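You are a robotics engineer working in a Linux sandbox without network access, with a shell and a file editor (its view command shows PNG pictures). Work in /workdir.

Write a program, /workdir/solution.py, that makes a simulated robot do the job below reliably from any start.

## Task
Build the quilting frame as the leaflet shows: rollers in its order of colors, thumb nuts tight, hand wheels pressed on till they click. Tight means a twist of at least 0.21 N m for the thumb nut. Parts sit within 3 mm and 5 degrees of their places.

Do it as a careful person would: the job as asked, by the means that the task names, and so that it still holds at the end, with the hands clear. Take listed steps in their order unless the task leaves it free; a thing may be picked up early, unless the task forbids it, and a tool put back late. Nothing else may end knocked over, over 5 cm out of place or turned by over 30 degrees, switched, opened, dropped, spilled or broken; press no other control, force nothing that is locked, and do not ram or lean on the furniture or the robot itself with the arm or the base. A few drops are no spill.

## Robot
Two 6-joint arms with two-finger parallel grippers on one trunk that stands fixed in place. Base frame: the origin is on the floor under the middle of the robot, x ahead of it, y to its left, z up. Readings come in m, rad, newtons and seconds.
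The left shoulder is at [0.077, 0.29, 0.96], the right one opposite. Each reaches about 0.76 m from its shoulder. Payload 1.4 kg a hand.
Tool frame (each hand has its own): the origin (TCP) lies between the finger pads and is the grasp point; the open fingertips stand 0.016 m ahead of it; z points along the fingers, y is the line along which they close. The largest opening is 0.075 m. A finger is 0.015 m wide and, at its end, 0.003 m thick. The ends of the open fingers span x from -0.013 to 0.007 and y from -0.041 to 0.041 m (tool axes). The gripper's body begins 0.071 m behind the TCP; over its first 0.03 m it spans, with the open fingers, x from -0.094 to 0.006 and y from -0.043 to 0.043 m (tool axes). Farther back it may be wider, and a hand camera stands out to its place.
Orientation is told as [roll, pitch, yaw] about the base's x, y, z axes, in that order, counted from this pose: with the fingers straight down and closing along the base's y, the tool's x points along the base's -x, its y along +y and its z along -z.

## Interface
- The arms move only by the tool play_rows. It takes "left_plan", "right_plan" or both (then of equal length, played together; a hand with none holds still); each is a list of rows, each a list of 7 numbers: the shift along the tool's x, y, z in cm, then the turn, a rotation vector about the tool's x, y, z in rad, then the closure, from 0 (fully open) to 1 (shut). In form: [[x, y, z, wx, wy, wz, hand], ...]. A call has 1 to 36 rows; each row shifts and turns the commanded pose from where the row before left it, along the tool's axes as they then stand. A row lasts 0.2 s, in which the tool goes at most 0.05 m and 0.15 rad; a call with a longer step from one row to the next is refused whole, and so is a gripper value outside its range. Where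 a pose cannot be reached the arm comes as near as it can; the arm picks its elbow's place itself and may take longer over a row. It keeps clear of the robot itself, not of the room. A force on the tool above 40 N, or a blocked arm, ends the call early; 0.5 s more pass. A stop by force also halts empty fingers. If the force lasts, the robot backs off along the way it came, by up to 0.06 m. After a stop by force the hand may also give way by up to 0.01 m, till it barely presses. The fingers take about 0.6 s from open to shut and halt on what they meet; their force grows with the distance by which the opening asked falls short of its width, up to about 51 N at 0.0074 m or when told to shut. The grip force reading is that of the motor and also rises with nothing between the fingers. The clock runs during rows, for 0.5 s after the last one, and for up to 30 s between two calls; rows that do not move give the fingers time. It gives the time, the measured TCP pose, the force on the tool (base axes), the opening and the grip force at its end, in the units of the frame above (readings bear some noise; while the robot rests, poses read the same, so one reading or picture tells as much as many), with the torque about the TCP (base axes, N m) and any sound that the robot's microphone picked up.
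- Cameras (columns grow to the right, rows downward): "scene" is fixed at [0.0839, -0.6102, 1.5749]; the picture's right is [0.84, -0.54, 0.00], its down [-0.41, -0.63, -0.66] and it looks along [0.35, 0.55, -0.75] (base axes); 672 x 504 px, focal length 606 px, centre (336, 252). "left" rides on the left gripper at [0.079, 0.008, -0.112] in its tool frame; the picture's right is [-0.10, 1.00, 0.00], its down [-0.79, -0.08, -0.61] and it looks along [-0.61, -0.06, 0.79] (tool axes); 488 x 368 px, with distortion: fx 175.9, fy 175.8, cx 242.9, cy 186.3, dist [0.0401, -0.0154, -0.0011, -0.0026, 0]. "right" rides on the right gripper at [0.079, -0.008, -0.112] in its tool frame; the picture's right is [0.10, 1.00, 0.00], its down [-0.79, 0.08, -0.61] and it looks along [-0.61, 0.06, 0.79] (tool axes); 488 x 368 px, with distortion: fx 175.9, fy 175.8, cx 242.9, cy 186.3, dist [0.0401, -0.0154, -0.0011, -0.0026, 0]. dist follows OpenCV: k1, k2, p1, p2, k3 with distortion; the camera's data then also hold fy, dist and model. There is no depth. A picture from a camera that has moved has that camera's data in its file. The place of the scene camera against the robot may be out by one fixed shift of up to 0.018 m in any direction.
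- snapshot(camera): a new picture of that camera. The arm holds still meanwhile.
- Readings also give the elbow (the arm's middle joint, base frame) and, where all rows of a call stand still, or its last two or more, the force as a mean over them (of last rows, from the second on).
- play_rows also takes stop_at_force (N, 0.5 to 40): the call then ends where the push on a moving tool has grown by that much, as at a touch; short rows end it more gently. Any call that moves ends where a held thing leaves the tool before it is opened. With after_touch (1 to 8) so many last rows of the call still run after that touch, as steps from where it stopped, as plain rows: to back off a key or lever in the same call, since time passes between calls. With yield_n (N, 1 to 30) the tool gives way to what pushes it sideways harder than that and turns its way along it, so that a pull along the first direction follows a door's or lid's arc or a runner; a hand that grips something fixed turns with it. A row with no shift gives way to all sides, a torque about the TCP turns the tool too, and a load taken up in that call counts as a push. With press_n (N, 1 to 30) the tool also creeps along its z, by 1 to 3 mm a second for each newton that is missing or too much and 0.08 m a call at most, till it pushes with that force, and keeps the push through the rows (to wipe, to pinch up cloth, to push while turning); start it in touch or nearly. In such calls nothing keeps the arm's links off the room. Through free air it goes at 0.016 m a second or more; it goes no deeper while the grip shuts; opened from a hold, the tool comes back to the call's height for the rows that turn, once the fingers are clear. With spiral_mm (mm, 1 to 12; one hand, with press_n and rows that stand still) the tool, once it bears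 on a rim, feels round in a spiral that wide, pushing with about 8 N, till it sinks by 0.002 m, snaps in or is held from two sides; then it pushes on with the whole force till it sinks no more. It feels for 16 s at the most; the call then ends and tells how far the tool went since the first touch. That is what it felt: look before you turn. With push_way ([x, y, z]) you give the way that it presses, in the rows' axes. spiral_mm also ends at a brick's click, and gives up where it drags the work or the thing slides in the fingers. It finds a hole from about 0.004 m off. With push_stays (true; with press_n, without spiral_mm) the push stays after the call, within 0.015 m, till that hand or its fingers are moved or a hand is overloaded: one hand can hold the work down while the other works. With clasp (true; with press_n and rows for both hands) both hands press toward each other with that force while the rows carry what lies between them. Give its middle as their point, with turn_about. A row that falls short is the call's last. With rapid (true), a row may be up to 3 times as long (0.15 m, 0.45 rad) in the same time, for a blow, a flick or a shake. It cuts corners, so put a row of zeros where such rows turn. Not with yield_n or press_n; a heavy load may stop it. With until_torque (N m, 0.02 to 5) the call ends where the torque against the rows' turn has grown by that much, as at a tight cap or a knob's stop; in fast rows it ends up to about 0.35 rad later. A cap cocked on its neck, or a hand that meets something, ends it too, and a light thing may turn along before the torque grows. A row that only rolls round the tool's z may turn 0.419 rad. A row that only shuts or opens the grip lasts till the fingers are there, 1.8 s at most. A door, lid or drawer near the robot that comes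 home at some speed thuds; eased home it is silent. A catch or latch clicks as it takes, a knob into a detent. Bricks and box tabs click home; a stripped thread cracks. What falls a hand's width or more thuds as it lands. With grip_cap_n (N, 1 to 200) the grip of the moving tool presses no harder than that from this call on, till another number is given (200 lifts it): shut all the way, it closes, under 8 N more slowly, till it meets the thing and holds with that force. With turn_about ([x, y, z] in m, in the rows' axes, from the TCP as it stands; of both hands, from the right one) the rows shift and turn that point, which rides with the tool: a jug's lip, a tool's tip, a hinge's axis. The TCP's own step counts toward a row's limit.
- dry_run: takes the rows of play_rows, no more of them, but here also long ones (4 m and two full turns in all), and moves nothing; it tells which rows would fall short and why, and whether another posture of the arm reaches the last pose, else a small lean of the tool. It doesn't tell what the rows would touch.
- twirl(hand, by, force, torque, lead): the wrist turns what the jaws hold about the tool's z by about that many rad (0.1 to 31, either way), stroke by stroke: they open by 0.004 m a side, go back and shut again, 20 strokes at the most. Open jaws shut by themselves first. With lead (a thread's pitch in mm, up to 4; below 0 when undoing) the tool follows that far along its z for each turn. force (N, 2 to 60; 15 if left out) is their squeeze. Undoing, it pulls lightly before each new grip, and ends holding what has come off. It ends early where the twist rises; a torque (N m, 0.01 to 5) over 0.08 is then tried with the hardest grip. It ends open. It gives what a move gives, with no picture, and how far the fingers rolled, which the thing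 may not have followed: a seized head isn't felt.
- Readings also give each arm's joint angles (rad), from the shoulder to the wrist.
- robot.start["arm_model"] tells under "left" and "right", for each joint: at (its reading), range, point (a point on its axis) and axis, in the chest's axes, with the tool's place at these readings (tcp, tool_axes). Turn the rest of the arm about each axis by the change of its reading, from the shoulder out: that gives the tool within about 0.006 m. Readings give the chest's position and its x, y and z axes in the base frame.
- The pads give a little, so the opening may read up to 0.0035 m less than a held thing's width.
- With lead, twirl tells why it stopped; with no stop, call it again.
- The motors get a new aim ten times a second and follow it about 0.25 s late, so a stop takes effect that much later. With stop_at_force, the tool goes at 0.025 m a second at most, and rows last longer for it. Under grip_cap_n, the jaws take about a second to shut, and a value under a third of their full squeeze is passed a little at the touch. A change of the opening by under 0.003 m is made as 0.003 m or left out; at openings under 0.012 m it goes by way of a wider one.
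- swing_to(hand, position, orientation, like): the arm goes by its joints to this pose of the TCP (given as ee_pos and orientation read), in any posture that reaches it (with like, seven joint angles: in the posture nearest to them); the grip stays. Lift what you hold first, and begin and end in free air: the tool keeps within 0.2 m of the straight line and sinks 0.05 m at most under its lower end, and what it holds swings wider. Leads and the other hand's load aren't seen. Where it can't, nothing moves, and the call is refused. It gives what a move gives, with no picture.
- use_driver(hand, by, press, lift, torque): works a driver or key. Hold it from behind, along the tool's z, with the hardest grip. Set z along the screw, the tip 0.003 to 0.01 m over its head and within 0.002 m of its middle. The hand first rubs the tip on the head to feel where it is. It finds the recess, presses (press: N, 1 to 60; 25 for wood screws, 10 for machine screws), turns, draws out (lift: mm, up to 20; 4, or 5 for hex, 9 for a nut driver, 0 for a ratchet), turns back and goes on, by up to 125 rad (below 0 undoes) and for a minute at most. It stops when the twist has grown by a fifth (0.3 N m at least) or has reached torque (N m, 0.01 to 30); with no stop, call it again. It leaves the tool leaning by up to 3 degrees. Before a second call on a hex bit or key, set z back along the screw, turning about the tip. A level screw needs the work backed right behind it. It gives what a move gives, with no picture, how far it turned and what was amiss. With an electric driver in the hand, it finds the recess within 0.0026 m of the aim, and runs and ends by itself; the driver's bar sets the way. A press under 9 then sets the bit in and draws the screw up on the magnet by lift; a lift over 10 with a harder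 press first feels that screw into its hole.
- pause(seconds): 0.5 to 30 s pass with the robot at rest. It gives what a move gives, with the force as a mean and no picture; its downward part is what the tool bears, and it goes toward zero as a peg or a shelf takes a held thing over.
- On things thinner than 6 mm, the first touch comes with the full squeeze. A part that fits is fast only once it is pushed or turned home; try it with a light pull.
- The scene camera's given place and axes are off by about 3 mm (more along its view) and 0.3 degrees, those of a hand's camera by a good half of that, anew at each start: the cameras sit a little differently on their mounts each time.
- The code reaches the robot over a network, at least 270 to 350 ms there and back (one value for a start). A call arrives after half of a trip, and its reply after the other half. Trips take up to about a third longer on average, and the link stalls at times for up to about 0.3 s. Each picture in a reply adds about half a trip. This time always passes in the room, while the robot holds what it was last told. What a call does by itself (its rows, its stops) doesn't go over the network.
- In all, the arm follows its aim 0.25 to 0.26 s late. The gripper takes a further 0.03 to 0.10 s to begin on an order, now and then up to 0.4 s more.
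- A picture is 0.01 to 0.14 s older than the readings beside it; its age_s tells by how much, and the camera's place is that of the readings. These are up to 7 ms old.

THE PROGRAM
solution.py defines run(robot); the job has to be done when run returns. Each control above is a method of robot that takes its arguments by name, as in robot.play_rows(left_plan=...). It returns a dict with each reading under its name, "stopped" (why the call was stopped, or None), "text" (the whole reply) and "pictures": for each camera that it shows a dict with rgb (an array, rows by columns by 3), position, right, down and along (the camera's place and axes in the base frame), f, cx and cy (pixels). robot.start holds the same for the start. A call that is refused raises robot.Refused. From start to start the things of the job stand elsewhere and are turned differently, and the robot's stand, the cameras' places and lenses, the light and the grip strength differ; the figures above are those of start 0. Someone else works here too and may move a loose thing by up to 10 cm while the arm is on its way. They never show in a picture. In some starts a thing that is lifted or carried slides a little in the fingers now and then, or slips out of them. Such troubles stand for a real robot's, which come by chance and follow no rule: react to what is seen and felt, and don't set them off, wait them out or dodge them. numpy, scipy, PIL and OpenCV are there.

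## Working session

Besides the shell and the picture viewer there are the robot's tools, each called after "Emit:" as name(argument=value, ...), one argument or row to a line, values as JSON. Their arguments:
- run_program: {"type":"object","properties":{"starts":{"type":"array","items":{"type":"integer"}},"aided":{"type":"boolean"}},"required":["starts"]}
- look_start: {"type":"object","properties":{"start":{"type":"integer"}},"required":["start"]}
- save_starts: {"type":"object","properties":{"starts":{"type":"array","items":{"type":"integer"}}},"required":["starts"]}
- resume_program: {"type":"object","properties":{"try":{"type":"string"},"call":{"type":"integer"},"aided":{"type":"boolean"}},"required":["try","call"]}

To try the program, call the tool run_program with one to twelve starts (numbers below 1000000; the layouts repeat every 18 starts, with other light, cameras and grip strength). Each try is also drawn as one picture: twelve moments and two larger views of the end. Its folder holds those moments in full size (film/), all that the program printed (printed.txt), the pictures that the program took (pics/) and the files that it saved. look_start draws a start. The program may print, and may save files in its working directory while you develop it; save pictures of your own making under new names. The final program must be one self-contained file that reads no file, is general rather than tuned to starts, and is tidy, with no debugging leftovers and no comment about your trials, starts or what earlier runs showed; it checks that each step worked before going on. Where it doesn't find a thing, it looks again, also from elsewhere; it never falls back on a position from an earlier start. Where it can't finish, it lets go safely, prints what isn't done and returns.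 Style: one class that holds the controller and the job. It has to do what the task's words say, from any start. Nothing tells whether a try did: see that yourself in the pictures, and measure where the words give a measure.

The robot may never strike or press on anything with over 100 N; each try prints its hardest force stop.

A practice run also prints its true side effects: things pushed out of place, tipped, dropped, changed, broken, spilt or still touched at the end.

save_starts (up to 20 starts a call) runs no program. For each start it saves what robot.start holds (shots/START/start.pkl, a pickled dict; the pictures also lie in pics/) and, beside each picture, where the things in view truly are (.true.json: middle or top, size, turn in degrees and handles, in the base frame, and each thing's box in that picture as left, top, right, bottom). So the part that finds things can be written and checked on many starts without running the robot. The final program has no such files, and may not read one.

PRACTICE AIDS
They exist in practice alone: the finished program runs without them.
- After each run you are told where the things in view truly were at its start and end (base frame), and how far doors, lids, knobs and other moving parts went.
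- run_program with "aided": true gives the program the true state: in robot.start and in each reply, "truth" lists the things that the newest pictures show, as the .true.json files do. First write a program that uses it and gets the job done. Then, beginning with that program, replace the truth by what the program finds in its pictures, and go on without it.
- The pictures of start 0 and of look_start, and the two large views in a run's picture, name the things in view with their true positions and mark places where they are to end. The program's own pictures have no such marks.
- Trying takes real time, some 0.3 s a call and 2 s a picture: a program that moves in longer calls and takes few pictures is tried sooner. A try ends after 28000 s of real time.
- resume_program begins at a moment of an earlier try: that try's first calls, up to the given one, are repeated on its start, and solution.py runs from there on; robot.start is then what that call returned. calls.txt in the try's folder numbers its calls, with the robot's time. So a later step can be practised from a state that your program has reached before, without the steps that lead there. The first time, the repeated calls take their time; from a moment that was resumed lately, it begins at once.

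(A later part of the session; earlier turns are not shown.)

```bash
cd /workdir && cat src/h_handling.py src/i_job.py
```

```text
    # ------------------------------------------------------------ choosing grasps

    def judge(self, arm, tools, rise, opening=0, bodies=None):
        """The merit, up to 1, of tool poses that are reached from the rise; a level push should spare the wrist."""
        angles, above = (self.angles_for(arm, poses) for poses in (tools, shift(*rise) @ tools))
        headroom = (apply(tools, HAND_CORNERS)[..., Z].min(-1) - TABLE) / 0.007
        apart = (norm(tools[..., :2, 3] - self.parking(self.other(arm))[:2, 3]) - 0.135) / 0.05
        merit = np.min([comfort(arm, angles), comfort(arm, above), headroom, apart], 0).clip(max=1)
        good = merit > 0.15
        if bodies and good.any():
            free = room(arm.root.T, posture(arm.root.T, tools[good]), np.broadcast_to(opening, good.shape)[good], bodies)
            merit[good] = np.minimum(merit[good], free / 0.7)
        strain = levers(arm.root.T, angles, tools[..., :3, 3], unit(np.array(rise)) * (1, 1, 0))[..., 3:]
        askew = tools[..., :3, Y] @ unit(np.array(rise))
        return merit - 0.02 * (angles[..., 4] ** 2 + angles[..., 5] ** 2) - 4 * np.abs(strain).max(-1) - 0.2 * askew ** 2

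    def rate(self, arm, kind, T, rise=HOVER * UP, spare=GRASP_GAP, bodies=None, tables=GRASPS):
        """The merit of each grasp on each twin of a thing at this pose; under a washer, the fingers must miss its rib."""
        table = tables[kind]
        tools = T @ TWINS[kind] @ table.pose[:, None]
        merit = self.judge(arm, tools, rise, jaws_for(table, spare)[:, None], bodies and bodies + [(T, SHAPES[kind])])
        if bodies and kind == "washer" and T[2, 3] < TABLE + 2 * RIB_TOP:
            merit = np.minimum(merit, self.judge(arm, tools, rise, table.width[:, None], bodies))
        return merit

    def plan_carry(self, kind, start, goal, rise, bodies, arms, free=False, tables=GRASPS):
        """The arm and grasp that best take a thing from one pose to another, where there may be nothing in the way."""
        plans = []
        for arm in arms:
            taking = self.rate(arm, kind, start, bodies=bodies, tables=tables)
            if taking.max() > 0.15:
                giving = self.rate(arm, kind, goal, rise, RELEASE_GAP, None if free else bodies, tables)
                merit = np.minimum(taking.max(1), giving.max(1))
                i = np.argmax(merit - tables[kind].cost + 0.2 * (taking.max(1) + giving.max(1)) - (merit < 0.15))
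                plans.append(Bag(arm=arm, merit=merit[i], grasp=tables[kind][i],
                                 start=TWINS[kind][taking[i].argmax()], goal=TWINS[kind][giving[i].argmax()]))
        return max(plans, key=lambda plan: plan.merit - 25 * plan.grasp.sink, default=Bag(merit=-1))

    def free_places(self, thing, drops):
        """Pairs of poses, clear of all else, in which the thing could be let go and come to rest, and a toll for each."""
        kind, bodies, places = thing.kind, self.obstacles([thing]), []
        lifted = [(shift(0, 0, 0.03) @ T, solids) for T, solids in bodies]
        for rolls in [(0, 0)] + drops:
            drop, rest = (resting(SHAPES[kind], roll) for roll in rolls)
            yaws = [0] if kind in ROUND and not rolls[0] else np.arange(0, 360, 45) * DEG
            for x, y, yaw in itertools.product((0.045, 0.09, 0.14, 0.2), np.arange(-0.36, 0.37, 0.06), yaws):
                T = self.table.T @ shift(self.table.near + x, y, 0) @ turn(Z, yaw)
                points = apply(T @ rest, SKINS[kind][::3])
                on_table = apply(inv(self.table.T), points)[:, 0].min() > self.table.near + 0.015
                if on_table and clearance(points + 0.03 * UP, lifted).min() > 0.022:
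                    places.append((T @ drop, T @ rest, 0.1 * (rolls[0] != rolls[1] or kind in ("washer", *COLORS))))
        if kind == "washer":
            taken = [self.pose(other)[:3, 3] for other in self.loose(kind) if other is not thing]
            ribs = [strip.T @ T for strip in self.all_of("strip") if not strip.lost for T in HOLDERS[kind][2]]
            places += [(T, T, 0) for T in ribs if all(norm(T[:3, 3] - point) > 0.035 for point in taken)]
        places.append((thing.origin, thing.origin, 0 if self.could_rest(kind, thing.origin, [thing]) else 9))
        return map(np.array, zip(*places))

    def plan_stopover(self, thing, goal, rise):
        """The first move of the best way to the goal over the table: for a new grasp, the other hand or to set it upright.

        The places are first rated as if nothing stood near them, and in full only as they come to look best.
        """
        kind, bodies, start = thing.kind, self.obstacles([thing]), self.pose(thing)
        fallen = kind in DROPS and start[2, 2] < 0.9
        tables = ALL_GRASPS if fallen else GRASPS
        drops, rests, tolls = self.free_places(thing, DROPS[kind] if fallen else [])

        def merits(T, *more, bodies=None):
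            return np.array([self.rate(arm, kind, T, *more, bodies=bodies, tables=tables).max(1) - 0.5 * tables[kind].cost
                             for arm in self.arms.values()], np.float32)

        def shared(a, b):
            return np.minimum(a, b).max((-1, -2))

        leaving, arriving = merits(start, bodies=bodies), merits(goal, rise, RELEASE_GAP, bodies=bodies)
        arriving[:, len(GRASPS[kind]):] = -1
        giving, taking = np.array([merits(T) for T in drops]), np.array([merits(T) for T in rests])
        hops, checked = np.array([shared(row, giving) for row in taking]), set()
        while True:
            first, value, choices = shared(leaving, giving) - tolls, shared(taking, arriving), []
            for _ in range(3):
                onward = 0.8 * np.minimum(hops - tolls, value)
                choices.append(np.where(onward.max(1) > value, onward.argmax(1), np.arange(len(value))))
                value = np.maximum(value, onward.max(1))
            merit = np.minimum(first, value)
            way = [np.argmax(merit + 0.1 * (first + value) - 0.1 * norm((rests - start)[:, :3, 3]) - (merit < 0.1))]
            for choice in choices[::-1]:
                way.append(choice[way[-1]])
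            if checked.issuperset(way) or merit[way[0]] < 0.1:
                plan = self.plan_carry(kind, start, drops[way[0]], HOVER * UP, bodies, self.arms.values(), tables=tables)
                return Bag(thing=thing, plan=plan, drop=drops[way[0]], rest=rests[way[0]], merit=min(merit[way[0]], plan.merit))
            for i in set(way) - checked:
                giving[i], taking[i] = merits(drops[i], HOVER * UP, RELEASE_GAP, bodies=bodies), merits(rests[i], bodies=bodies)
                hops[i], hops[:, i] = shared(taking[i], giving), shared(taking, giving[i])
                checked.add(i)

    # ------------------------------------------------------------ taking and setting down

    def step(self, arm, T):
        if not self.steer(arm, T):
            raise Trouble(f"the {arm.name} hand did not get through: {self.halt}")

    def sight(self, arm, thing):
        """Makes sure that the thing still lies where the hand is about to take it."""
        before = self.pose(thing)
        self.loosen(thing, spread(2.5, 1.5) * RESTING * (thing.seat is None))
        self.look(arm)
        if thing.shown > 5 and thing.match < 0.3 and thing.seat is None:
            thing.lost = True
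            raise Trouble(f"the {thing.kind} is no longer in its place")
        if norm(gap(self.pose(thing), before)[:3]) > 0.008 and thing.seat is None:
            raise Trouble(f"the {thing.kind} has moved")

    def reach_for(self, thing, plan, hover=HOVER):
        """Brings the open fingers round the thing as planned."""
        arm, way = plan.arm, along_pads(self.pose(thing) @ plan.start @ plan.grasp.pose, UP)

        def target(height):
            return shift(*way * height / way[Z]) @ self.pose(thing) @ plan.start @ plan.grasp.pose

        arm.grasp = plan.grasp
        self.travel(arm, target(hover), jaws_for(plan.grasp, GRASP_GAP))
        self.sight(arm, thing)
        top = apply(self.pose(thing), SKINS[thing.kind])[:, 2].max()
        above = max(top + 0.004 - apply(target(0), FINGER_SKINS[1][:, :3])[:, 2].min(), 0.006)
        arm.way_out = hover * way
        self.glide(arm, target(above + 0.008))
        self.step(arm, target(above))
        self.sight(arm, thing)
        for height in (0.5 * above, -plan.grasp.sink):
            self.step(arm, target(height))
        if gap(self.pose(arm.tool), target(0))[Z] > 0.006:
            raise Trouble(f"the fingers do not get down beside the {thing.kind}")

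    @staticmethod
    def grips(arm):
        return abs(arm.opening - arm.grasp.width + 0.0015) < 0.003

    def take(self, thing, plan):
        """Grips the thing as planned and lifts it, off the studs or its journal if it is on the frame."""
        arm = plan.arm
        self.park(self.other(arm))
        self.reach_for(thing, plan)
        if thing.parent is None:
            thing.origin = thing.T
        self.set_jaws([(arm, 0)])
        if not self.grips(arm):
            self.loosen(thing, ROUGH[thing.kind] * RESTING)
            raise Trouble(f"the fingers shut to {arm.opening:.4f} m on the {thing.kind}")
        arm.way_out = max(HOVER, (STUD_TOP + 0.02 - thing.T[2, 3]) * (thing.parent is self.base)) * UP
        if thing.kind == "wheel" and self.seat_near(thing, 0.02):
            arm.way_out = self.pose(self.base)[:3, :3] @ RIGHT * 0.04
        held = inv(self.pose(arm.tool)) @ self.pose(thing) @ plan.start
        self.attach(thing, arm.lens, spread(0.8, 1), self.pose(arm.tool) @ self.squared(held, plan.grasp.pose))
        arm.held, thing.seat = thing, None
        self.withdraw([arm])
        self.look_at_held(arm)

    @staticmethod
    def squared(held, grasp):
        """A thing's pose in the tool's frame once the pads have left it only its offset along them from the grasp."""
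        offset = held @ grasp
        return shift(*offset[:3, 3] * (1, 0, 1)) @ turn(Y, np.arctan2(offset[0, 2], offset[2, 2])) @ inv(grasp)

    def look_at_held(self, arm, slide=1, far=False):
        """Looks at what the hand holds, allowing that it has slid along the pads: a little, or even far if that fits better."""
        thing, pads = arm.held, arm.lens.T[:3, :3].T
        if not self.grips(arm):
            raise Trouble(f"the {thing.kind} has slipped from the fingers")
        views = [self.snap(arm)] + ([self.snap()] if far and thing.kind not in ROUND else [])
        near, wide = slide * spread((1, 0.1, 1), (0.1, 1.5, 0.1)), spread((5, 0.3, 5), (0.3, 6, 0.3))
        (poses, cov), trials = self.remember(), []
        for sigma, order in [(near, views)] + [(wide, views), (wide, views[::-1])] * far:
            self.restore(poses, cov.copy())
            self.loosen(thing, sigma, pads)
            merit = 0
            for view in order:
                self.study(view)
                merit += (thing.match - 0.5) * thing.shown + (sigma is near) * (2 + 0.04 * thing.shown)
            trials.append((merit, self.remember()))
        self.restore(*max(trials, key=lambda trial: trial[0])[1])
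        if far: self.say("HELD", thing.kind, [(round(m, 1), (gap(st[0][self.nodes.index(thing) if 0 else [n is thing for n in self.nodes].index(True)], poses[[n is thing for n in self.nodes].index(True)]) * U).round(1)) for m, st in trials])  # DEV
        return self.study(views[0]) if far else views[0]

    def tool_for(self, arm, T):
        """The tool's pose that brings what it holds to T."""
        return T @ inv(arm.lens.T @ arm.held.T)

    def release(self, arm, parent=None, T=None):
        thing = arm.held
        self.attach(thing, parent, spread(1.5, 1.5) * RESTING, T)
        arm.held, arm.way_out = None, 0.05 * along_pads(self.pose(arm.tool), arm.way_out)
        self.set_jaws([(arm, jaws_for(arm.grasp, RELEASE_GAP))])
        self.withdraw([arm])

    def set_down(self, arm, drop, rest):
        """Lets what the hand holds go on the table in the one pose, and sees it come to rest in the other."""
        thing = arm.held
        self.travel(arm, shift(0, 0, 0.03) @ self.tool_for(arm, drop))
        self.look_at_held(arm, far=True)
        arm.way_out = HOVER * UP
        for height in (0.012, 0.004, -0.001):
            self.step(arm, shift(0, 0, height) @ self.tool_for(arm, drop))
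        self.release(arm, None, shift(*gap(self.pose(thing), drop)[:2], 0) @ rest)
        self.sight(arm, thing)

    # ------------------------------------------------------------ parts that no hand can take

    def handiness(self, thing, T):
        """How well the better hand could take the thing at this pose."""
        bodies, cost = self.obstacles([thing]), ALL_GRASPS[thing.kind].cost
        return max(np.max(self.rate(arm, thing.kind, T, bodies=bodies, tables=ALL_GRASPS).max(1) - 0.5 * cost)
                   for arm in self.arms.values())

    def plan_drag(self, thing):
        """The best way to drag a thing over the table with the fingertips on its top, a little behind its middle."""
        T, bodies, plans = self.pose(thing), self.obstacles([thing]), []
        points = apply(T, SKINS[thing.kind])
        top = np.r_[(points.min(0) + points.max(0))[:2] / 2, points[:, 2].max()]
        lifted = [(shift(0, 0, 0.03) @ B, solids) for B, solids in bodies]
        least = min(0.005, clearance(points + 0.03 * UP, lifted).min() - MM)
        hands = np.array([pointing((0, 0, 0), 0, tilt * DEG) @ turn(Z, roll * DEG) @ shift(0, 0, -FINGERTIP)
                          for tilt in range(0, 80, 5) for roll in (-90, 0, 90)])
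        hands[:, :3, 3] -= [tips[tips[:, 2] < tips[:, 2].min() + MM].mean(0) for tips in apply(hands, TIP_CORNERS)]
        for angle, length in itertools.product(np.arange(0, 360, 30) * DEG, (0.035, 0.07)):
            move = length * turn(Z, angle)[:3, X]
            path = np.vstack([points + part * move for part in np.linspace(0.1, 1, 7)])
            ahead, aside, _ = apply(inv(self.table.T), [top, top + move]).T
            inside = ahead[1] > self.table.near + 0.04 and abs(aside[1]) < max(0.38, abs(aside[0]))
            if not inside or clearance(path + 0.03 * UP, lifted).min() < least:
                continue
            gain = self.handiness(thing, shift(*move) @ T)
            for arm in self.arms.values():
                swing = np.arctan2(*(top - arm.foot[:3, 3])[1::-1])
                tools = shift(*top - 0.005 * unit(move)) @ turn(Z, swing) @ hands
                merit = np.minimum(self.judge(arm, shift(0, 0, 0.004) @ tools, LOW_HOVER * UP, 0, self.obstacles()),
                                   self.judge(arm, shift(*move) @ tools, LOW_HOVER * UP, 0, bodies))
                plans.append(Bag(arm=arm, tool=inv(T) @ tools[merit.argmax()], move=move,
                                 merit=min(gain, 3 * merit.max()) + 0.1 * merit.max()))
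        return max(plans, key=lambda plan: plan.merit, default=Bag(merit=-1))

    def drag(self, thing):
        """Drags a thing to where it is handier, if there is such a place; tells whether it did."""
        plan = self.plan_drag(thing)
        if thing.parent or plan.merit < max(self.handiness(thing, self.pose(thing)), 0.1) + 0.15:
            return False
        arm = plan.arm
        self.park(self.other(arm))
        self.travel(arm, shift(0, 0, LOW_HOVER) @ self.pose(thing) @ plan.tool, 0)
        arm.way_out = LOW_HOVER * UP
        self.sight(arm, thing)
        start = self.pose(thing) @ plan.tool
        for height in (0.015, 0.005, 0):
            self.step(arm, shift(0, 0, height) @ start)
        ahead = arm.bias + self.strain(arm, self.pose(thing)[:3, 3], -4 * UP)
        self.play([(arm, [self.angles_for(arm, start) + ahead])], pace=0.004, still=2)
        touch = self.pose(arm.tool)
        self.play([(arm, self.angles_for(arm, between(start, shift(*plan.move) @ start, 12)) + ahead)], pace=0.006, still=2)
        moved = gap(self.pose(arm.tool), touch)[:2]
        self.attach(thing, None, ROUGH[thing.kind] * RESTING, shift(*moved, 0) @ self.pose(thing))
        self.relax([arm])
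        self.withdraw([arm])
        self.sight(arm, thing)
        return True

    # ------------------------------------------------------------ the survey

    def search_for(self, kind, views):
        """Looks in the pictures for the lost things of a kind, in their holder if they have one."""
        lost = [thing for thing in self.all_of(kind) if thing.lost]
        holder, extent, places = HOLDERS.get(kind, (None, None, ()))
        holders = [thing.T for thing in self.all_of(holder) if not thing.lost]
        if lost and kind == "cradle":
            self.find_cradle(lost[0], views)
        elif lost and holders:
            self.find(lost, views, [(RESTS[kind][0], (holders[0], extent))], [holders[0] @ T for T in places])
        elif lost and kind != "washer":
            self.find(lost, views, [(RESTS[kind][0], None)])

    def survey(self):
        """Finds the table and all that is on it, and learns the robot's errors on the way."""
        for group in INVENTORY:
            for kind, count in group.items():
                for _ in range(count):
                    self.add_thing(kind, np.eye(4), SLACK)
        (self.base,), (leaflet,) = self.all_of("base"), self.all_of("leaflet")
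        views = [self.snap()]
        self.find_table(views)
        for yaws in ((-20, 15, -20, 20, -15, 10), (20, -20, 20, -15, 25, -20, 30), (0, -40, 40, -40, 0)):
            views += self.sweep(np.array(yaws) * DEG)
            for group in INVENTORY:
                for kind in group:
                    self.search_for(kind, views)
                self.calibrate(views)
            self.find_table(views)
            if not any(thing.lost for thing in self.things):
                break
        if self.base.lost or leaflet.lost:
            raise Trouble("the base or the leaflet is not to be found")
        self.home = self.pose(self.base)
        sheet = inv(self.table.T) @ leaflet.T @ shift(-0.004, 0, 0) @ turn(Y, LEAFLET_LEAN)
        self.table.fence[-1] = box((0, 0.1), both(LEAFLET_WIDTH / 2 + 0.01), (0, LEAFLET_LENGTH + 0.01), "unknown", sheet)
        self.table.backdrop.append(self.table.fence[-1])
        leaflet.lost = True
        self.stages = make_stages(self.read_leaflet(leaflet.T, views))

    def read_leaflet(self, T, views):
        """The rollers' colors, from the tape on, as the leaflet's view from above shows them against its paper."""
        sheet, readings = T @ turn(Y, LEAFLET_LEAN - 90 * DEG), []
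        for _ in range(4):
            for view, offset in itertools.product(views, np.arange(-8, 9, 2) * MM):
                pixels = plane_pixels(view, sheet, STRIPES + offset, STRIPE_MIDDLE + np.arange(-16, 80, 2) * MM)
                tones = cv2.remap(view.tone, pixels, None, cv2.INTER_LINEAR)
                inks = np.median(tones[:, :17], 1) - np.median(tones[:, 34:], (0, 1))
                readings += [(norm(inks - [INKS[color] for color in order]).max(), order)
                             for order in itertools.permutations(COLORS)]
            self.say("LEAFLET", sorted(readings)[0], min(r for r in readings if r[1] != min(readings)[1]))  # DEV
            if min(readings)[0] < 0.25:
                return min(readings)[1]
            views = [self.study(self.view_of(apply(T, (-0.05, STRIPE_MIDDLE, 0)), distance=0.25))]
        raise Trouble("the leaflet cannot be read")

    # ------------------------------------------------------------ drawing the frame into reach

    def loose(self, kind):
        return [thing for thing in self.all_of(kind) if not thing.lost and thing.seat is None]

    def frame_parts(self):
        return [thing for thing in self.things if thing is self.base or thing.parent is self.base]

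    def stands(self):
        """The poses to which the frame can slide without touching anything or leaving the table."""
        now = self.pose(self.base)
        rim = skin(SHAPES["base"][:1], 0.012)
        rim = rim[np.any(np.abs(rim[:, :2]) > (0.11, 0.122), 1)] + (0, 0, 0.01)
        bodies = [(shift(0, 0, 0.01) @ T, solids) for T, solids in self.obstacles(self.frame_parts())]
        least = min(0.012, clearance(apply(now, rim), bodies).min() - MM)
        middle = apply(inv(self.table.T), self.home[:3, 3])
        for x, y, yaw in itertools.product(np.arange(-0.09, 0.01, 0.015), (0.02, 0, -0.02, -0.04, -0.07, -0.1),
                                           (26, 18, 9, 0, -9, -18, -24)):
            T = self.table.T @ shift(*(middle + (x, y, 0))) @ turn(Z, yaw * DEG)
            points = apply(between(now, T, 7), rim)
            inside = apply(inv(self.table.T), points[-1])[:, 0].min() > self.table.near
            if inside and clearance(points.reshape(-1, 3), bodies).min() > least:
                yield T

    def takings(self, fittings, without=()):
        """For each loose part that these fittings need, the merit of each arm's grasps on it."""
        return [(t.kind, np.array([self.rate(arm, t.kind, self.pose(t), bodies=self.obstacles([t, *without])).max(1)
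                                   for arm in self.arms.values()]))
                for kind in dict.fromkeys(fitting.kind for fitting in fittings) for t in self.loose(kind)]

    def ease(self, fittings, stand, takings, bodies=None):
        """How easily the fittings get their parts, each the handiest one left, with the frame at this stand."""
        merits, takings = [], list(takings)
        for f in fittings:
            goal, rise = stand @ f.goal, stand[:3, :3] @ f.rise
            giving = [self.rate(arm, f.kind, goal, rise, RELEASE_GAP, bodies).max(1) for arm in self.arms.values()]
            ways = [np.max(np.minimum(np.maximum(taking, 0.4 * (kind == "wheel")), giving) - 0.5 * GRASPS[kind].cost)
                    if kind == f.kind else -9 for kind, taking in takings]
            merits.append(max(ways + [-1]))
            if merits[-1] > -1:
                takings.pop(np.argmax(ways))
            if f.kind == "nut":
                turning = 2 * self.plan_strokes(stand @ f.seat, bodies).merit
                merits[-1] = turning if f.thing else min(3 * merits[-1], turning)
            bodies = bodies and bodies + [(stand @ f.seat, SHAPES[f.kind])]
        return (2 * min(merits) + np.mean(merits)) / 3

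    def best_stand(self, fittings, favored):
        """Where the frame should stand for these fittings; the likeliest stands are rated again with all that is near."""
        takings, now, best = self.takings(fittings, self.frame_parts()), self.base.T, (-9, favored)
        tolls = [(0, favored)] + [(0.1 + norm(gap(T, favored) * (1, 1, 1, 0, 0, 0.2)), T) for T in self.stands()]
        hopes = [(self.ease(fittings, T, takings) - toll, toll, T) for toll, T in tolls]
        for hope, toll, T in sorted(hopes, key=lambda option: -option[0])[:60]:
            if hope > best[0] + 0.02:
                self.base.T = T
                merit = self.ease(fittings, T, self.takings(fittings), self.obstacles()) - toll
                best = max(best, (merit, T), key=lambda option: option[0])
        self.base.T = now
        self.options = [best]  # DEV
        return best[1]

    def slide_frame(self, goal):
        """Takes the frame by its sides and slides it to the goal; the soft arms are led on by what they lag."""
        now, plans = self.pose(self.base), []
        if norm(gap(goal, now) * (1, 1, 1, 0, 0, 0.15)) < 0.015:
            return
        for arm, side in zip(self.arms.values(), (1, -1)):
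            part = max((t for t in self.all_of("cheek", "rail") if t.seat is not None and side * t.T[1, 3] > 0),
                       key=lambda t: t.T[2, 3])
            plan = self.plan_carry(part.kind, now @ part.T, goal @ part.T, HOVER * UP, self.obstacles([part]), [arm], True)
            if plan.merit < 0.2:
                return
            plans.append((part, plan))
        arms = [plan.arm for _, plan in plans]
        for part, plan in plans:
            self.reach_for(part, plan)
        self.set_jaws([(arm, 0) for arm in arms])
        start = now = self.pose(self.base)
        holds = [inv(now) @ self.pose(arm.tool) for arm in arms]
        aim = goal
        for _ in range(2):
            way = between(start, aim, int(norm(gap(aim, start) * (1, 1, 1, 0, 0, 0.15)) / 0.008) + 1)
            if not self.play([(arm, self.angles_for(arm, way @ hold)) for arm, hold in zip(arms, holds)], 0.012, 2):
                break
            lag = np.mean([gap(goal, self.pose(arm.tool) @ inv(hold)) for arm, hold in zip(arms, holds)], 0)
            start, aim = aim, nudge(aim, 0.8 * lag * (1, 1, 0, 0, 0, 1))
        self.relax(arms)
        moved = np.mean([gap(self.pose(arm.tool) @ inv(hold), now) for arm, hold in zip(arms, holds)], 0)
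        self.attach(self.base, None, spread(3, 1.5) * RESTING, nudge(now, moved * (1, 1, 0, 0, 0, 1)))
        self.set_jaws([(arm, 0.02 + 2 * GRASP_GAP) for arm in arms])
        self.withdraw(arms)
        for arm in arms:
            self.look(arm)
```

```bash
cd /workdir && cat src/j_fit.py
```

```text
    # ------------------------------------------------------------ fitting parts

    def fetch(self, fitting):
        """Takes the handiest part for the fitting, by way of the table if no grasp serves both there and here."""
        for _ in range(6):
            base, things = self.pose(self.base), self.loose(fitting.kind)
            things = [thing for thing in things if thing.parent is self.base] or things
            goal, rise = base @ fitting.goal, base[:3, :3] @ fitting.rise
            if not things:
                raise Trouble(f"no {fitting.kind} is to be found")
            plans = [self.plan_carry(t.kind, self.pose(t), goal, rise, self.obstacles([t]), self.arms.values())
                     for t in things]
            plan, thing = max(zip(plans, things), key=lambda pair: pair[0].merit)
            if plan.merit < 0.3:
                stop = max((self.plan_stopover(t, goal, rise) for t in things), key=lambda stop: stop.merit)
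                if stop.merit > (plan.merit + 0.1 if plan.merit > 0.15 else 0.1):
                    self.take(stop.thing, stop.plan)
                    self.set_down(stop.plan.arm, stop.drop @ stop.plan.goal, stop.rest @ stop.plan.goal)
                    continue
            if plan.merit > 0.15:
                self.take(thing, plan)
                return plan
            if not any(self.drag(t) for t in things):
                break
        raise Trouble(f"the {fitting.kind} lies where no hand can take it")

    def seat_near(self, thing, within):
        """The open fitting, if any, whose part would sit within this distance of the thing, and that part's pose."""
        reach = 0.8 * SIZES[thing.kind] * (thing.kind not in ROUND)
        probes = [(-reach, 0, 0), (reach, 0, 0), (0, 0, 0.015 * (thing.kind not in COLORS))]
        actual = apply(inv(self.pose(self.base)) @ self.pose(thing), probes)
        for fitting in itertools.chain(*self.stages):
            for rest in fitting.rest @ TWINS[fitting.kind]:
                if fitting.kind == thing.kind and not fitting.thing and norm(apply(rest, probes) - actual).max() < within:
                    return fitting, rest
        return None

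    def out_of_seat(self, thing, fitting, pose):
        """How far the farther end of a part stands back from this pose on its way in."""
        ends = np.outer((-1, 1), (SIZES[thing.kind] * 0.8 * (SIZES[thing.kind] > 0.05), 0, 0))
        actual = inv(self.pose(self.base)) @ self.pose(thing)
        return np.max((apply(actual, ends) - apply(pose, ends)) @ fitting.way)

    def check_frame(self, view):
        """Makes sure that the picture shows the frame where it is believed to be."""
        for sigma in (spread(8, 3), None):
            parts = [part for part in self.frame_parts() if not part.lost]
            if sum((part.match - 0.3) * part.shown for part in parts) > -6:
                return
            if sigma is not None:
                self.loosen(self.base, sigma * RESTING)
                self.study(view)
        self.base.lost = True
        raise Trouble("the frame is no longer in its place")

    def feel_in(self, arm, way):
        """Lets the held part feel its way onto a stud or a journal whose tip it bears on."""
        push = self.reading(arm)[:3, :3].T @ -way
        self.note(self.robot.play_rows(**{arm.name + "_plan": [[0] * 6 + [1]] * 3}, press_n=4, spiral_mm=6,
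                                       push_way=push.tolist()))
        arm.command, arm.trips, arm.bias = self.reading(arm), 0, np.zeros(6)
        self.look_at_held(arm)

    def insert(self, arm, fitting, twin):
        """Leads the held part along its steps; where it catches, feels for the way in or aims a little differently."""
        thing, miss = arm.held, np.eye(4)

        def target(pose):
            return self.tool_for(arm, self.pose(self.base) @ miss @ pose @ twin)

        self.travel(arm, target(fitting.approach[0]))
        for _ in range(4):
            self.check_frame(self.look_at_held(arm, 1.5, far=True))
            way = self.pose(self.base)[:3, :3] @ fitting.way
            arm.way_out = way * (fitting.entry + 0.035)
            for pose in fitting.approach[1:]:
                self.step(arm, target(pose))
            self.look_at_held(arm, 0.3)
            for i, pose in enumerate(fitting.steps):
                self.step(arm, target(pose))
                if i in (4, len(fitting.steps) - 1):
                    self.look_at_held(arm, 0.5)
                if self.out_of_seat(thing, fitting, pose @ twin) > 0.0055:
                    break
            else:
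                return
            print(f"The {thing.kind} catches on its way in.")
            if thing.kind in ROUND:
                self.feel_in(arm, way)
                if self.out_of_seat(thing, fitting, fitting.steps[-1] @ twin) < 0.0055:
                    return
            self.glide(arm, target(fitting.approach[0]), pace=0.008)
            miss = shift(*np.cross(fitting.way, self.rng.normal(0, 1.2 * MM, 3)))
        raise Trouble(f"the {thing.kind} does not go in")

    def put(self, fitting):
        """Fetches a part, puts it in its place and checks that it sits there."""
        plan = self.fetch(fitting)
        arm, thing = plan.arm, plan.arm.held
        if fitting.kind == "wheel":
            self.press_wheel(arm, fitting, plan.goal)
        else:
            self.insert(arm, fitting, plan.goal)
        self.release(arm, self.base, self.pose(self.base) @ fitting.rest @ plan.goal)
        self.confirm(arm, thing, fitting, fitting.rest @ plan.goal)

    def confirm(self, arm, thing, fitting, rest):
        """Makes sure that the part sits in its place, by a second look from elsewhere if the first leaves doubt."""
        for attempt in range(3):
            self.attach(thing, self.base, spread(1.5, 1.5), self.pose(self.base) @ rest)
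            self.study(self.snap(arm) if arm and not attempt else self.view_of(self.pose(thing)[:3, 3], distance=0.22))
            out = self.out_of_seat(thing, fitting, rest)
            self.seated = out, thing.match, thing.shown  # DEV
            if thing.match > 0.22 and out < 0.003:
                self.attach(thing, self.base, spread(0.6, 0.3) * RESTING, self.pose(self.base) @ rest)
                thing.seat, thing.left, fitting.thing = fitting.seat, THREAD, thing
                return
        thing.lost = thing.match <= 0.22
        raise Trouble(f"the {thing.kind} does not sit in its place")

    # ------------------------------------------------------------ thumb nuts

    def plan_strokes(self, seat, bodies=None):
        """The arm and grasp that turn a nut best, and the angles at which a stroke begins and ends."""
        plans = []
        for arm in self.arms.values():
            merits = self.rate(arm, "nut", seat, LOW_HOVER * UP, TURNING_GAP, bodies)
            for merit, grasp in zip(merits, GRASPS["nut"]):
                length, first = longest_run(merit > 0.55)
                plans.append(Bag(arm=arm, grasp=grasp, merit=min(length / 18, 1) * (1 - 2 * grasp.cost),
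                                 begin=(first + length - 1) * 10 * DEG, end=first * 10 * DEG))
        return max(plans, key=lambda plan: plan.merit)

    def swing(self, nut, plan, first, last, drag=(0, 0, 0), **options):
        """Turns the hand about the nut from one angle to another, and meanwhile shifts it by the drag."""
        count = int(abs(last - first) / 0.13) + 1
        axis = self.pose(self.base) @ shift(*nut.T[:3, 3])
        tools = between(axis, shift(*drag) @ axis, count) @ turn(Z, np.linspace(first, last, count + 1)[1:]) @ plan.grasp.pose
        self.play([(plan.arm, self.angles_for(plan.arm, tools) + plan.arm.bias)], still=1, **options)

    def stroke(self, nut, plan, drag):
        """Grips the nut, turns it as far as the hand or the nut will go and lets go; gives the angle and if it stalled."""
        arm = plan.arm
        self.set_jaws([(arm, 0)])
        if not self.grips(arm):
            raise Trouble("the fingers miss a nut")
        held = inv(self.pose(arm.tool)) @ self.pose(nut)
        ahead = nut.left - (plan.begin - plan.end) / (2 * np.pi) * PITCH
        self.swing(nut, plan, plan.begin, plan.end, drag - MM * UP, pace=0.04 if ahead > 0.4 * PITCH else 0.01,
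                   until_torque=1.7 * TIGHT)
        stalled = "torque" in self.halt
        moved = gap(self.pose(arm.tool) @ held, self.pose(nut))  # DEV
        turned = (0.5 - heading(inv(self.pose(nut)) @ self.pose(arm.tool) @ held)) % (2 * np.pi) - 0.5
        nut.left -= turned / (2 * np.pi) * PITCH
        nut.T[2, 3] = nut.seat[2, 3] + max(nut.left, 0)
        self.loosen(self.base, spread(2, 0.7) * RESTING)
        self.say("  stroke turned %.2f left %.2f" % (turned, nut.left * 1e3), stalled, self.reply[arm.name + "_wrist_torque"], "drag", drag * 1e3, "moved", moved[:3] * 1e3)  # DEV
        self.set_jaws([(arm, jaws_for(plan.grasp, TURNING_GAP))])
        return turned, stalled

    def tighten(self, nut):
        """Runs the nut down its thread till it twice withstands well over the twist that is asked.

        The loose frame creeps under the strokes, so each is aimed afresh and draws it back toward where it stood.
        """
        plan = self.plan_strokes(self.pose(self.base) @ nut.seat, self.obstacles([nut]))
        if plan.begin - plan.end < 35 * DEG:
            raise Trouble("no hand has room to turn a nut")
        plan.start = turn(Z, plan.begin - heading(nut.T))
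        arm, stalls, nut.left = plan.arm, 0, max(nut.left, 0)
        self.park(self.other(arm))
        self.reach_for(nut, plan, LOW_HOVER)
        anchor, pull = self.pose(nut)[:3, 3], np.zeros(3)
        while nut.left > -THREAD:
            crept = (self.pose(nut)[:3, 3] - anchor) * (1, 1, 0)
            pull = np.clip(pull - 0.25 * crept, -0.003, 0.003)
            turned, stalled = self.stroke(nut, plan, np.clip(pull - 0.5 * crept, -0.005, 0.005))
            stalls = stalls + 1 if stalled and turned < 0.7 else int(stalled)
            if stalls == 2:
                break
            self.swing(nut, plan, plan.begin - turned, plan.begin)
            self.check_frame(self.look(arm))
            self.step(arm, self.pose(nut) @ plan.start @ plan.grasp.pose)
        self.withdraw([arm])
        self.check_frame(self.look(arm))
        if stalls < 2 or nut.left > 2 * PITCH:
            raise Trouble("a nut does not go down its thread")

    # ------------------------------------------------------------ hand wheels

    def back_frame(self, arm, x):
        """Sets the shut fingers against the left side of the frame, across from a wheel; gives where they touch."""
        face = shift(x, STUD_Y + 0.01, CHEEK_TOP + RAIL_HEIGHT / 2) @ turn(X, -90 * DEG)
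        poses = (face @ TWINS["wheel"] @ BACKING.pose[:, None]).reshape(-1, 4, 4)
        base = self.pose(self.base)
        merit = self.judge(arm, base @ shift(0, 0.008, 0) @ poses, base[:3, :3] @ RIGHT * -0.03, 0, self.obstacles())
        if merit.max() < 0.15:
            return None
        pose = poses[merit.argmax()]
        self.travel(arm, base @ shift(0, 0.03, 0) @ pose, 0)
        arm.way_out = base[:3, :3] @ RIGHT * -0.03
        for out in (0.012, 0.003):
            self.check_frame(self.look(arm))
            self.step(arm, self.pose(self.base) @ shift(0, out, 0) @ pose)
        return pose

    def press_wheel(self, arm, fitting, twin):
        """Presses the held wheel on, harder and harder, while the other hand pushes back as hard."""
        helper, wheel = self.other(arm), arm.held
        self.travel(arm, self.tool_for(arm, self.pose(self.base) @ fitting.approach[0] @ twin))
        backing = self.back_frame(helper, fitting.seat[0, 3])
        self.insert(arm, fitting, twin)
        self.heard = ""
        for force in (8, 15, 21, 27, 32, 36, 40, 43, 46, 49, 52):
            base = self.pose(self.base)
            push = -force * base[:3, :3] @ fitting.way
            goal = self.tool_for(arm, base @ fitting.seat @ twin)
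            courses = [(arm, [self.angles_for(arm, goal) + self.strain(arm, self.pose(wheel)[:3, 3], push)])]
            if backing is not None:
                tip = apply(self.pose(helper.tool), (0, 0, FINGERTIP))
                courses.append((helper, [self.angles_for(helper, base @ backing) + self.strain(helper, tip, -push)]))
            going = self.play(courses, pace=0.003, still=2)
            self.say("press", force, "out %.1f" % (1e3 * self.out_of_seat(wheel, fitting, fitting.seat @ twin)), self.reply["right_ft_force"], self.reply["left_ft_force"], (gap(self.pose(arm.tool), goal) * U).round(1), backing is not None and (gap(self.pose(helper.tool), base @ backing) * U).round(1))  # DEV
            clicked = "snap" in self.heard or "click" in self.heard
            if clicked or not going or norm(gap(self.pose(arm.tool), goal)[:3]) > 0.02:
                break
        self.relax([arm, helper])
        self.loosen(self.base, spread(2, 0.7) * RESTING)
        self.withdraw([helper])
        self.look_at_held(arm)
        if not clicked:
            raise Trouble("the wheel does not click")

    # ------------------------------------------------------------ the whole job

    def lose(self, arm):
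        """Takes note that what the hand held has fallen."""
        self.attach(arm.held, None, SLACK)
        arm.held.lost, arm.held = True, None

    def free_hands(self):
        """Gets both hands out of the work and empty; what they still hold goes back on the table."""
        for arm in self.arms.values():
            if arm.held and not self.grips(arm):
                self.lose(arm)
            if not arm.held and arm.closure == 1:
                self.relax([arm])
                self.set_jaws([(arm, arm.opening + 2 * RELEASE_GAP)])
            self.withdraw([arm])
        for arm in self.arms.values():
            if arm.held:
                self.park(self.other(arm))
                self.put_aside(arm)

    def put_aside(self, arm):
        """Lays what the hand holds on the table nearby, upright if the grasp allows."""
        thing = arm.held
        drops, rests, tolls = self.free_places(thing, DROPS.get(thing.kind, []))
        tolls = tolls + 0.3 * norm((rests - self.pose(thing))[:, :3, 3]) + 0.4 * (rests[:, 2, 2] < 0.9)
        drops, rests = ((poses[:, None] @ TWINS[thing.kind]).reshape(-1, 4, 4) for poses in (drops, rests))
        tools, tolls = self.tool_for(arm, drops), np.repeat(tolls, len(TWINS[thing.kind]))
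        likely = np.argsort(tolls - self.judge(arm, tools, HOVER * UP))[:600]
        merit = self.judge(arm, tools[likely], HOVER * UP, jaws_for(arm.grasp, RELEASE_GAP), self.obstacles())
        best = likely[np.argmax(merit - tolls[likely] - (merit < 0.15))]
        if merit.max() < 0.1 or tolls[best] > 5:
            raise Trouble(f"there is no place to put the {thing.kind} down")
        self.set_down(arm, drops[best], rests[best])

    def find_fallen(self, thing, views):
        """Looks for a part in any way that it may lie on the table or the frame, or on its way into a seat."""
        kind, base = thing.kind, self.pose(self.base)
        rests = [(rest, None) for rest in RESTS[kind]]
        hints = [base @ pose for fitting in itertools.chain(*self.stages) if fitting.kind == kind and not fitting.thing
                 for pose in (fitting.rest, *fitting.steps[4::2])]
        if kind != "base" and not self.base.lost:
            rests += [(shift(0, 0, height) @ rest, (base, (0.125, 0.135)))
                      for height in (BOARD_TOP, CHEEK_TOP, RAIL_TOP) for rest in LIES[kind]]
        self.find([thing], views, rests, hints, RESTING if kind == "base" else 1)

    def find_again(self, thing):
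        """Looks for a lost thing, first round the place where it was last and then all over the table."""
        views, last = [], self.pose(thing)[:3, 3]
        for wide in (last[2] < TABLE - 0.01, True, True):
            if wide:
                fresh = self.sweep(self.rng.uniform(-0.5, 0.5, 6))
            else:
                fresh = [self.view_of(np.r_[last[:2], TABLE], yaw) for yaw in (-0.5, 0.5)]
                for arm in self.arms.values():
                    self.park(arm)
                fresh.append(self.snap())
            views += [self.study(view) for view in fresh]
            for search in (self.find_fallen, self.find_fallen, lambda *_: self.search_for(thing.kind, views)):
                search(thing, views)
                if not thing.lost:
                    views.append(self.study(self.view_of(self.pose(thing)[:3, 3], distance=0.22)))
                    thing.lost = thing.shown > 5 and thing.match < 0.4
                    if not thing.lost:
                        return

    def take_stock(self, thing):
        """Notes if a part that was found again lies on the frame, or has even dropped into its seat."""
        local = inv(self.pose(self.base)) @ self.pose(thing)
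        if np.abs(local[:2, 3]).max() < 0.14 and local[2, 3] > BOARD_TOP / 2:
            self.attach(thing, self.base, spread(1, 1))
        seat = self.seat_near(thing, 0.003)
        if seat and thing.kind != "wheel":
            self.confirm(None, thing, *seat)

    def recover(self):
        self.free_hands()
        for thing in self.things:
            if thing.lost and thing.kind in PARTS:
                self.find_again(thing)
                if not thing.lost and thing is not self.base:
                    self.take_stock(thing)

    def persist(self, action, *arguments, tries=7):
        """Does a step; after a mishap it puts things in order and tries again."""
        for attempt in range(tries):
            try:
                if attempt:
                    self.recover()
                return action(*arguments)
            except Trouble as trouble:
                print(f"Mishap: {trouble}.")
                if attempt == tries - 1:
                    raise

    def arrange(self, stage):
        """Slides the frame to where the stage is easy; the last stage is done at its first place if may be."""
        for thing in self.loose(stage[-1].kind):
            if self.handiness(thing, self.pose(thing)) < 0.3:
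                self.drag(thing)
        self.slide_frame(self.best_stand(stage, self.home if stage is self.stages[-1] else self.pose(self.base)))

    def install(self, fitting):
        if fitting.thing is None:
            self.put(fitting)
        if fitting.kind == "nut":
            self.tighten(fitting.thing)
        fitting.done = True

    def clear_hands(self):
        self.free_hands()
        for arm in self.arms.values():
            self.park(arm)

    def assemble(self):
        if not self.stages:
            self.survey()
        for stage in self.stages:
            if stage is not self.stages[0] and not any(fitting.done for fitting in stage):
                self.persist(self.arrange, stage)
            for fitting in stage:
                if not fitting.done:
                    self.persist(self.install, fitting)

    def build(self):
        """Does the job, leaves the hands clear whatever comes of it, and tells what is not done."""
        for part in (self.assemble, self.clear_hands):
            try:
                if part == self.assemble or self.table:
                    part()
            except (Trouble, self.robot.Refused) as trouble:
                print(f"Giving up: {trouble}.")
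        missing = [fitting.kind for stage in self.stages for fitting in stage if not fitting.done]
        if self.stages and not missing:
            print("The quilting frame is built.")
        else:
            print(f"Not done: {', '.join(missing) or 'all of the frame'}.")
```

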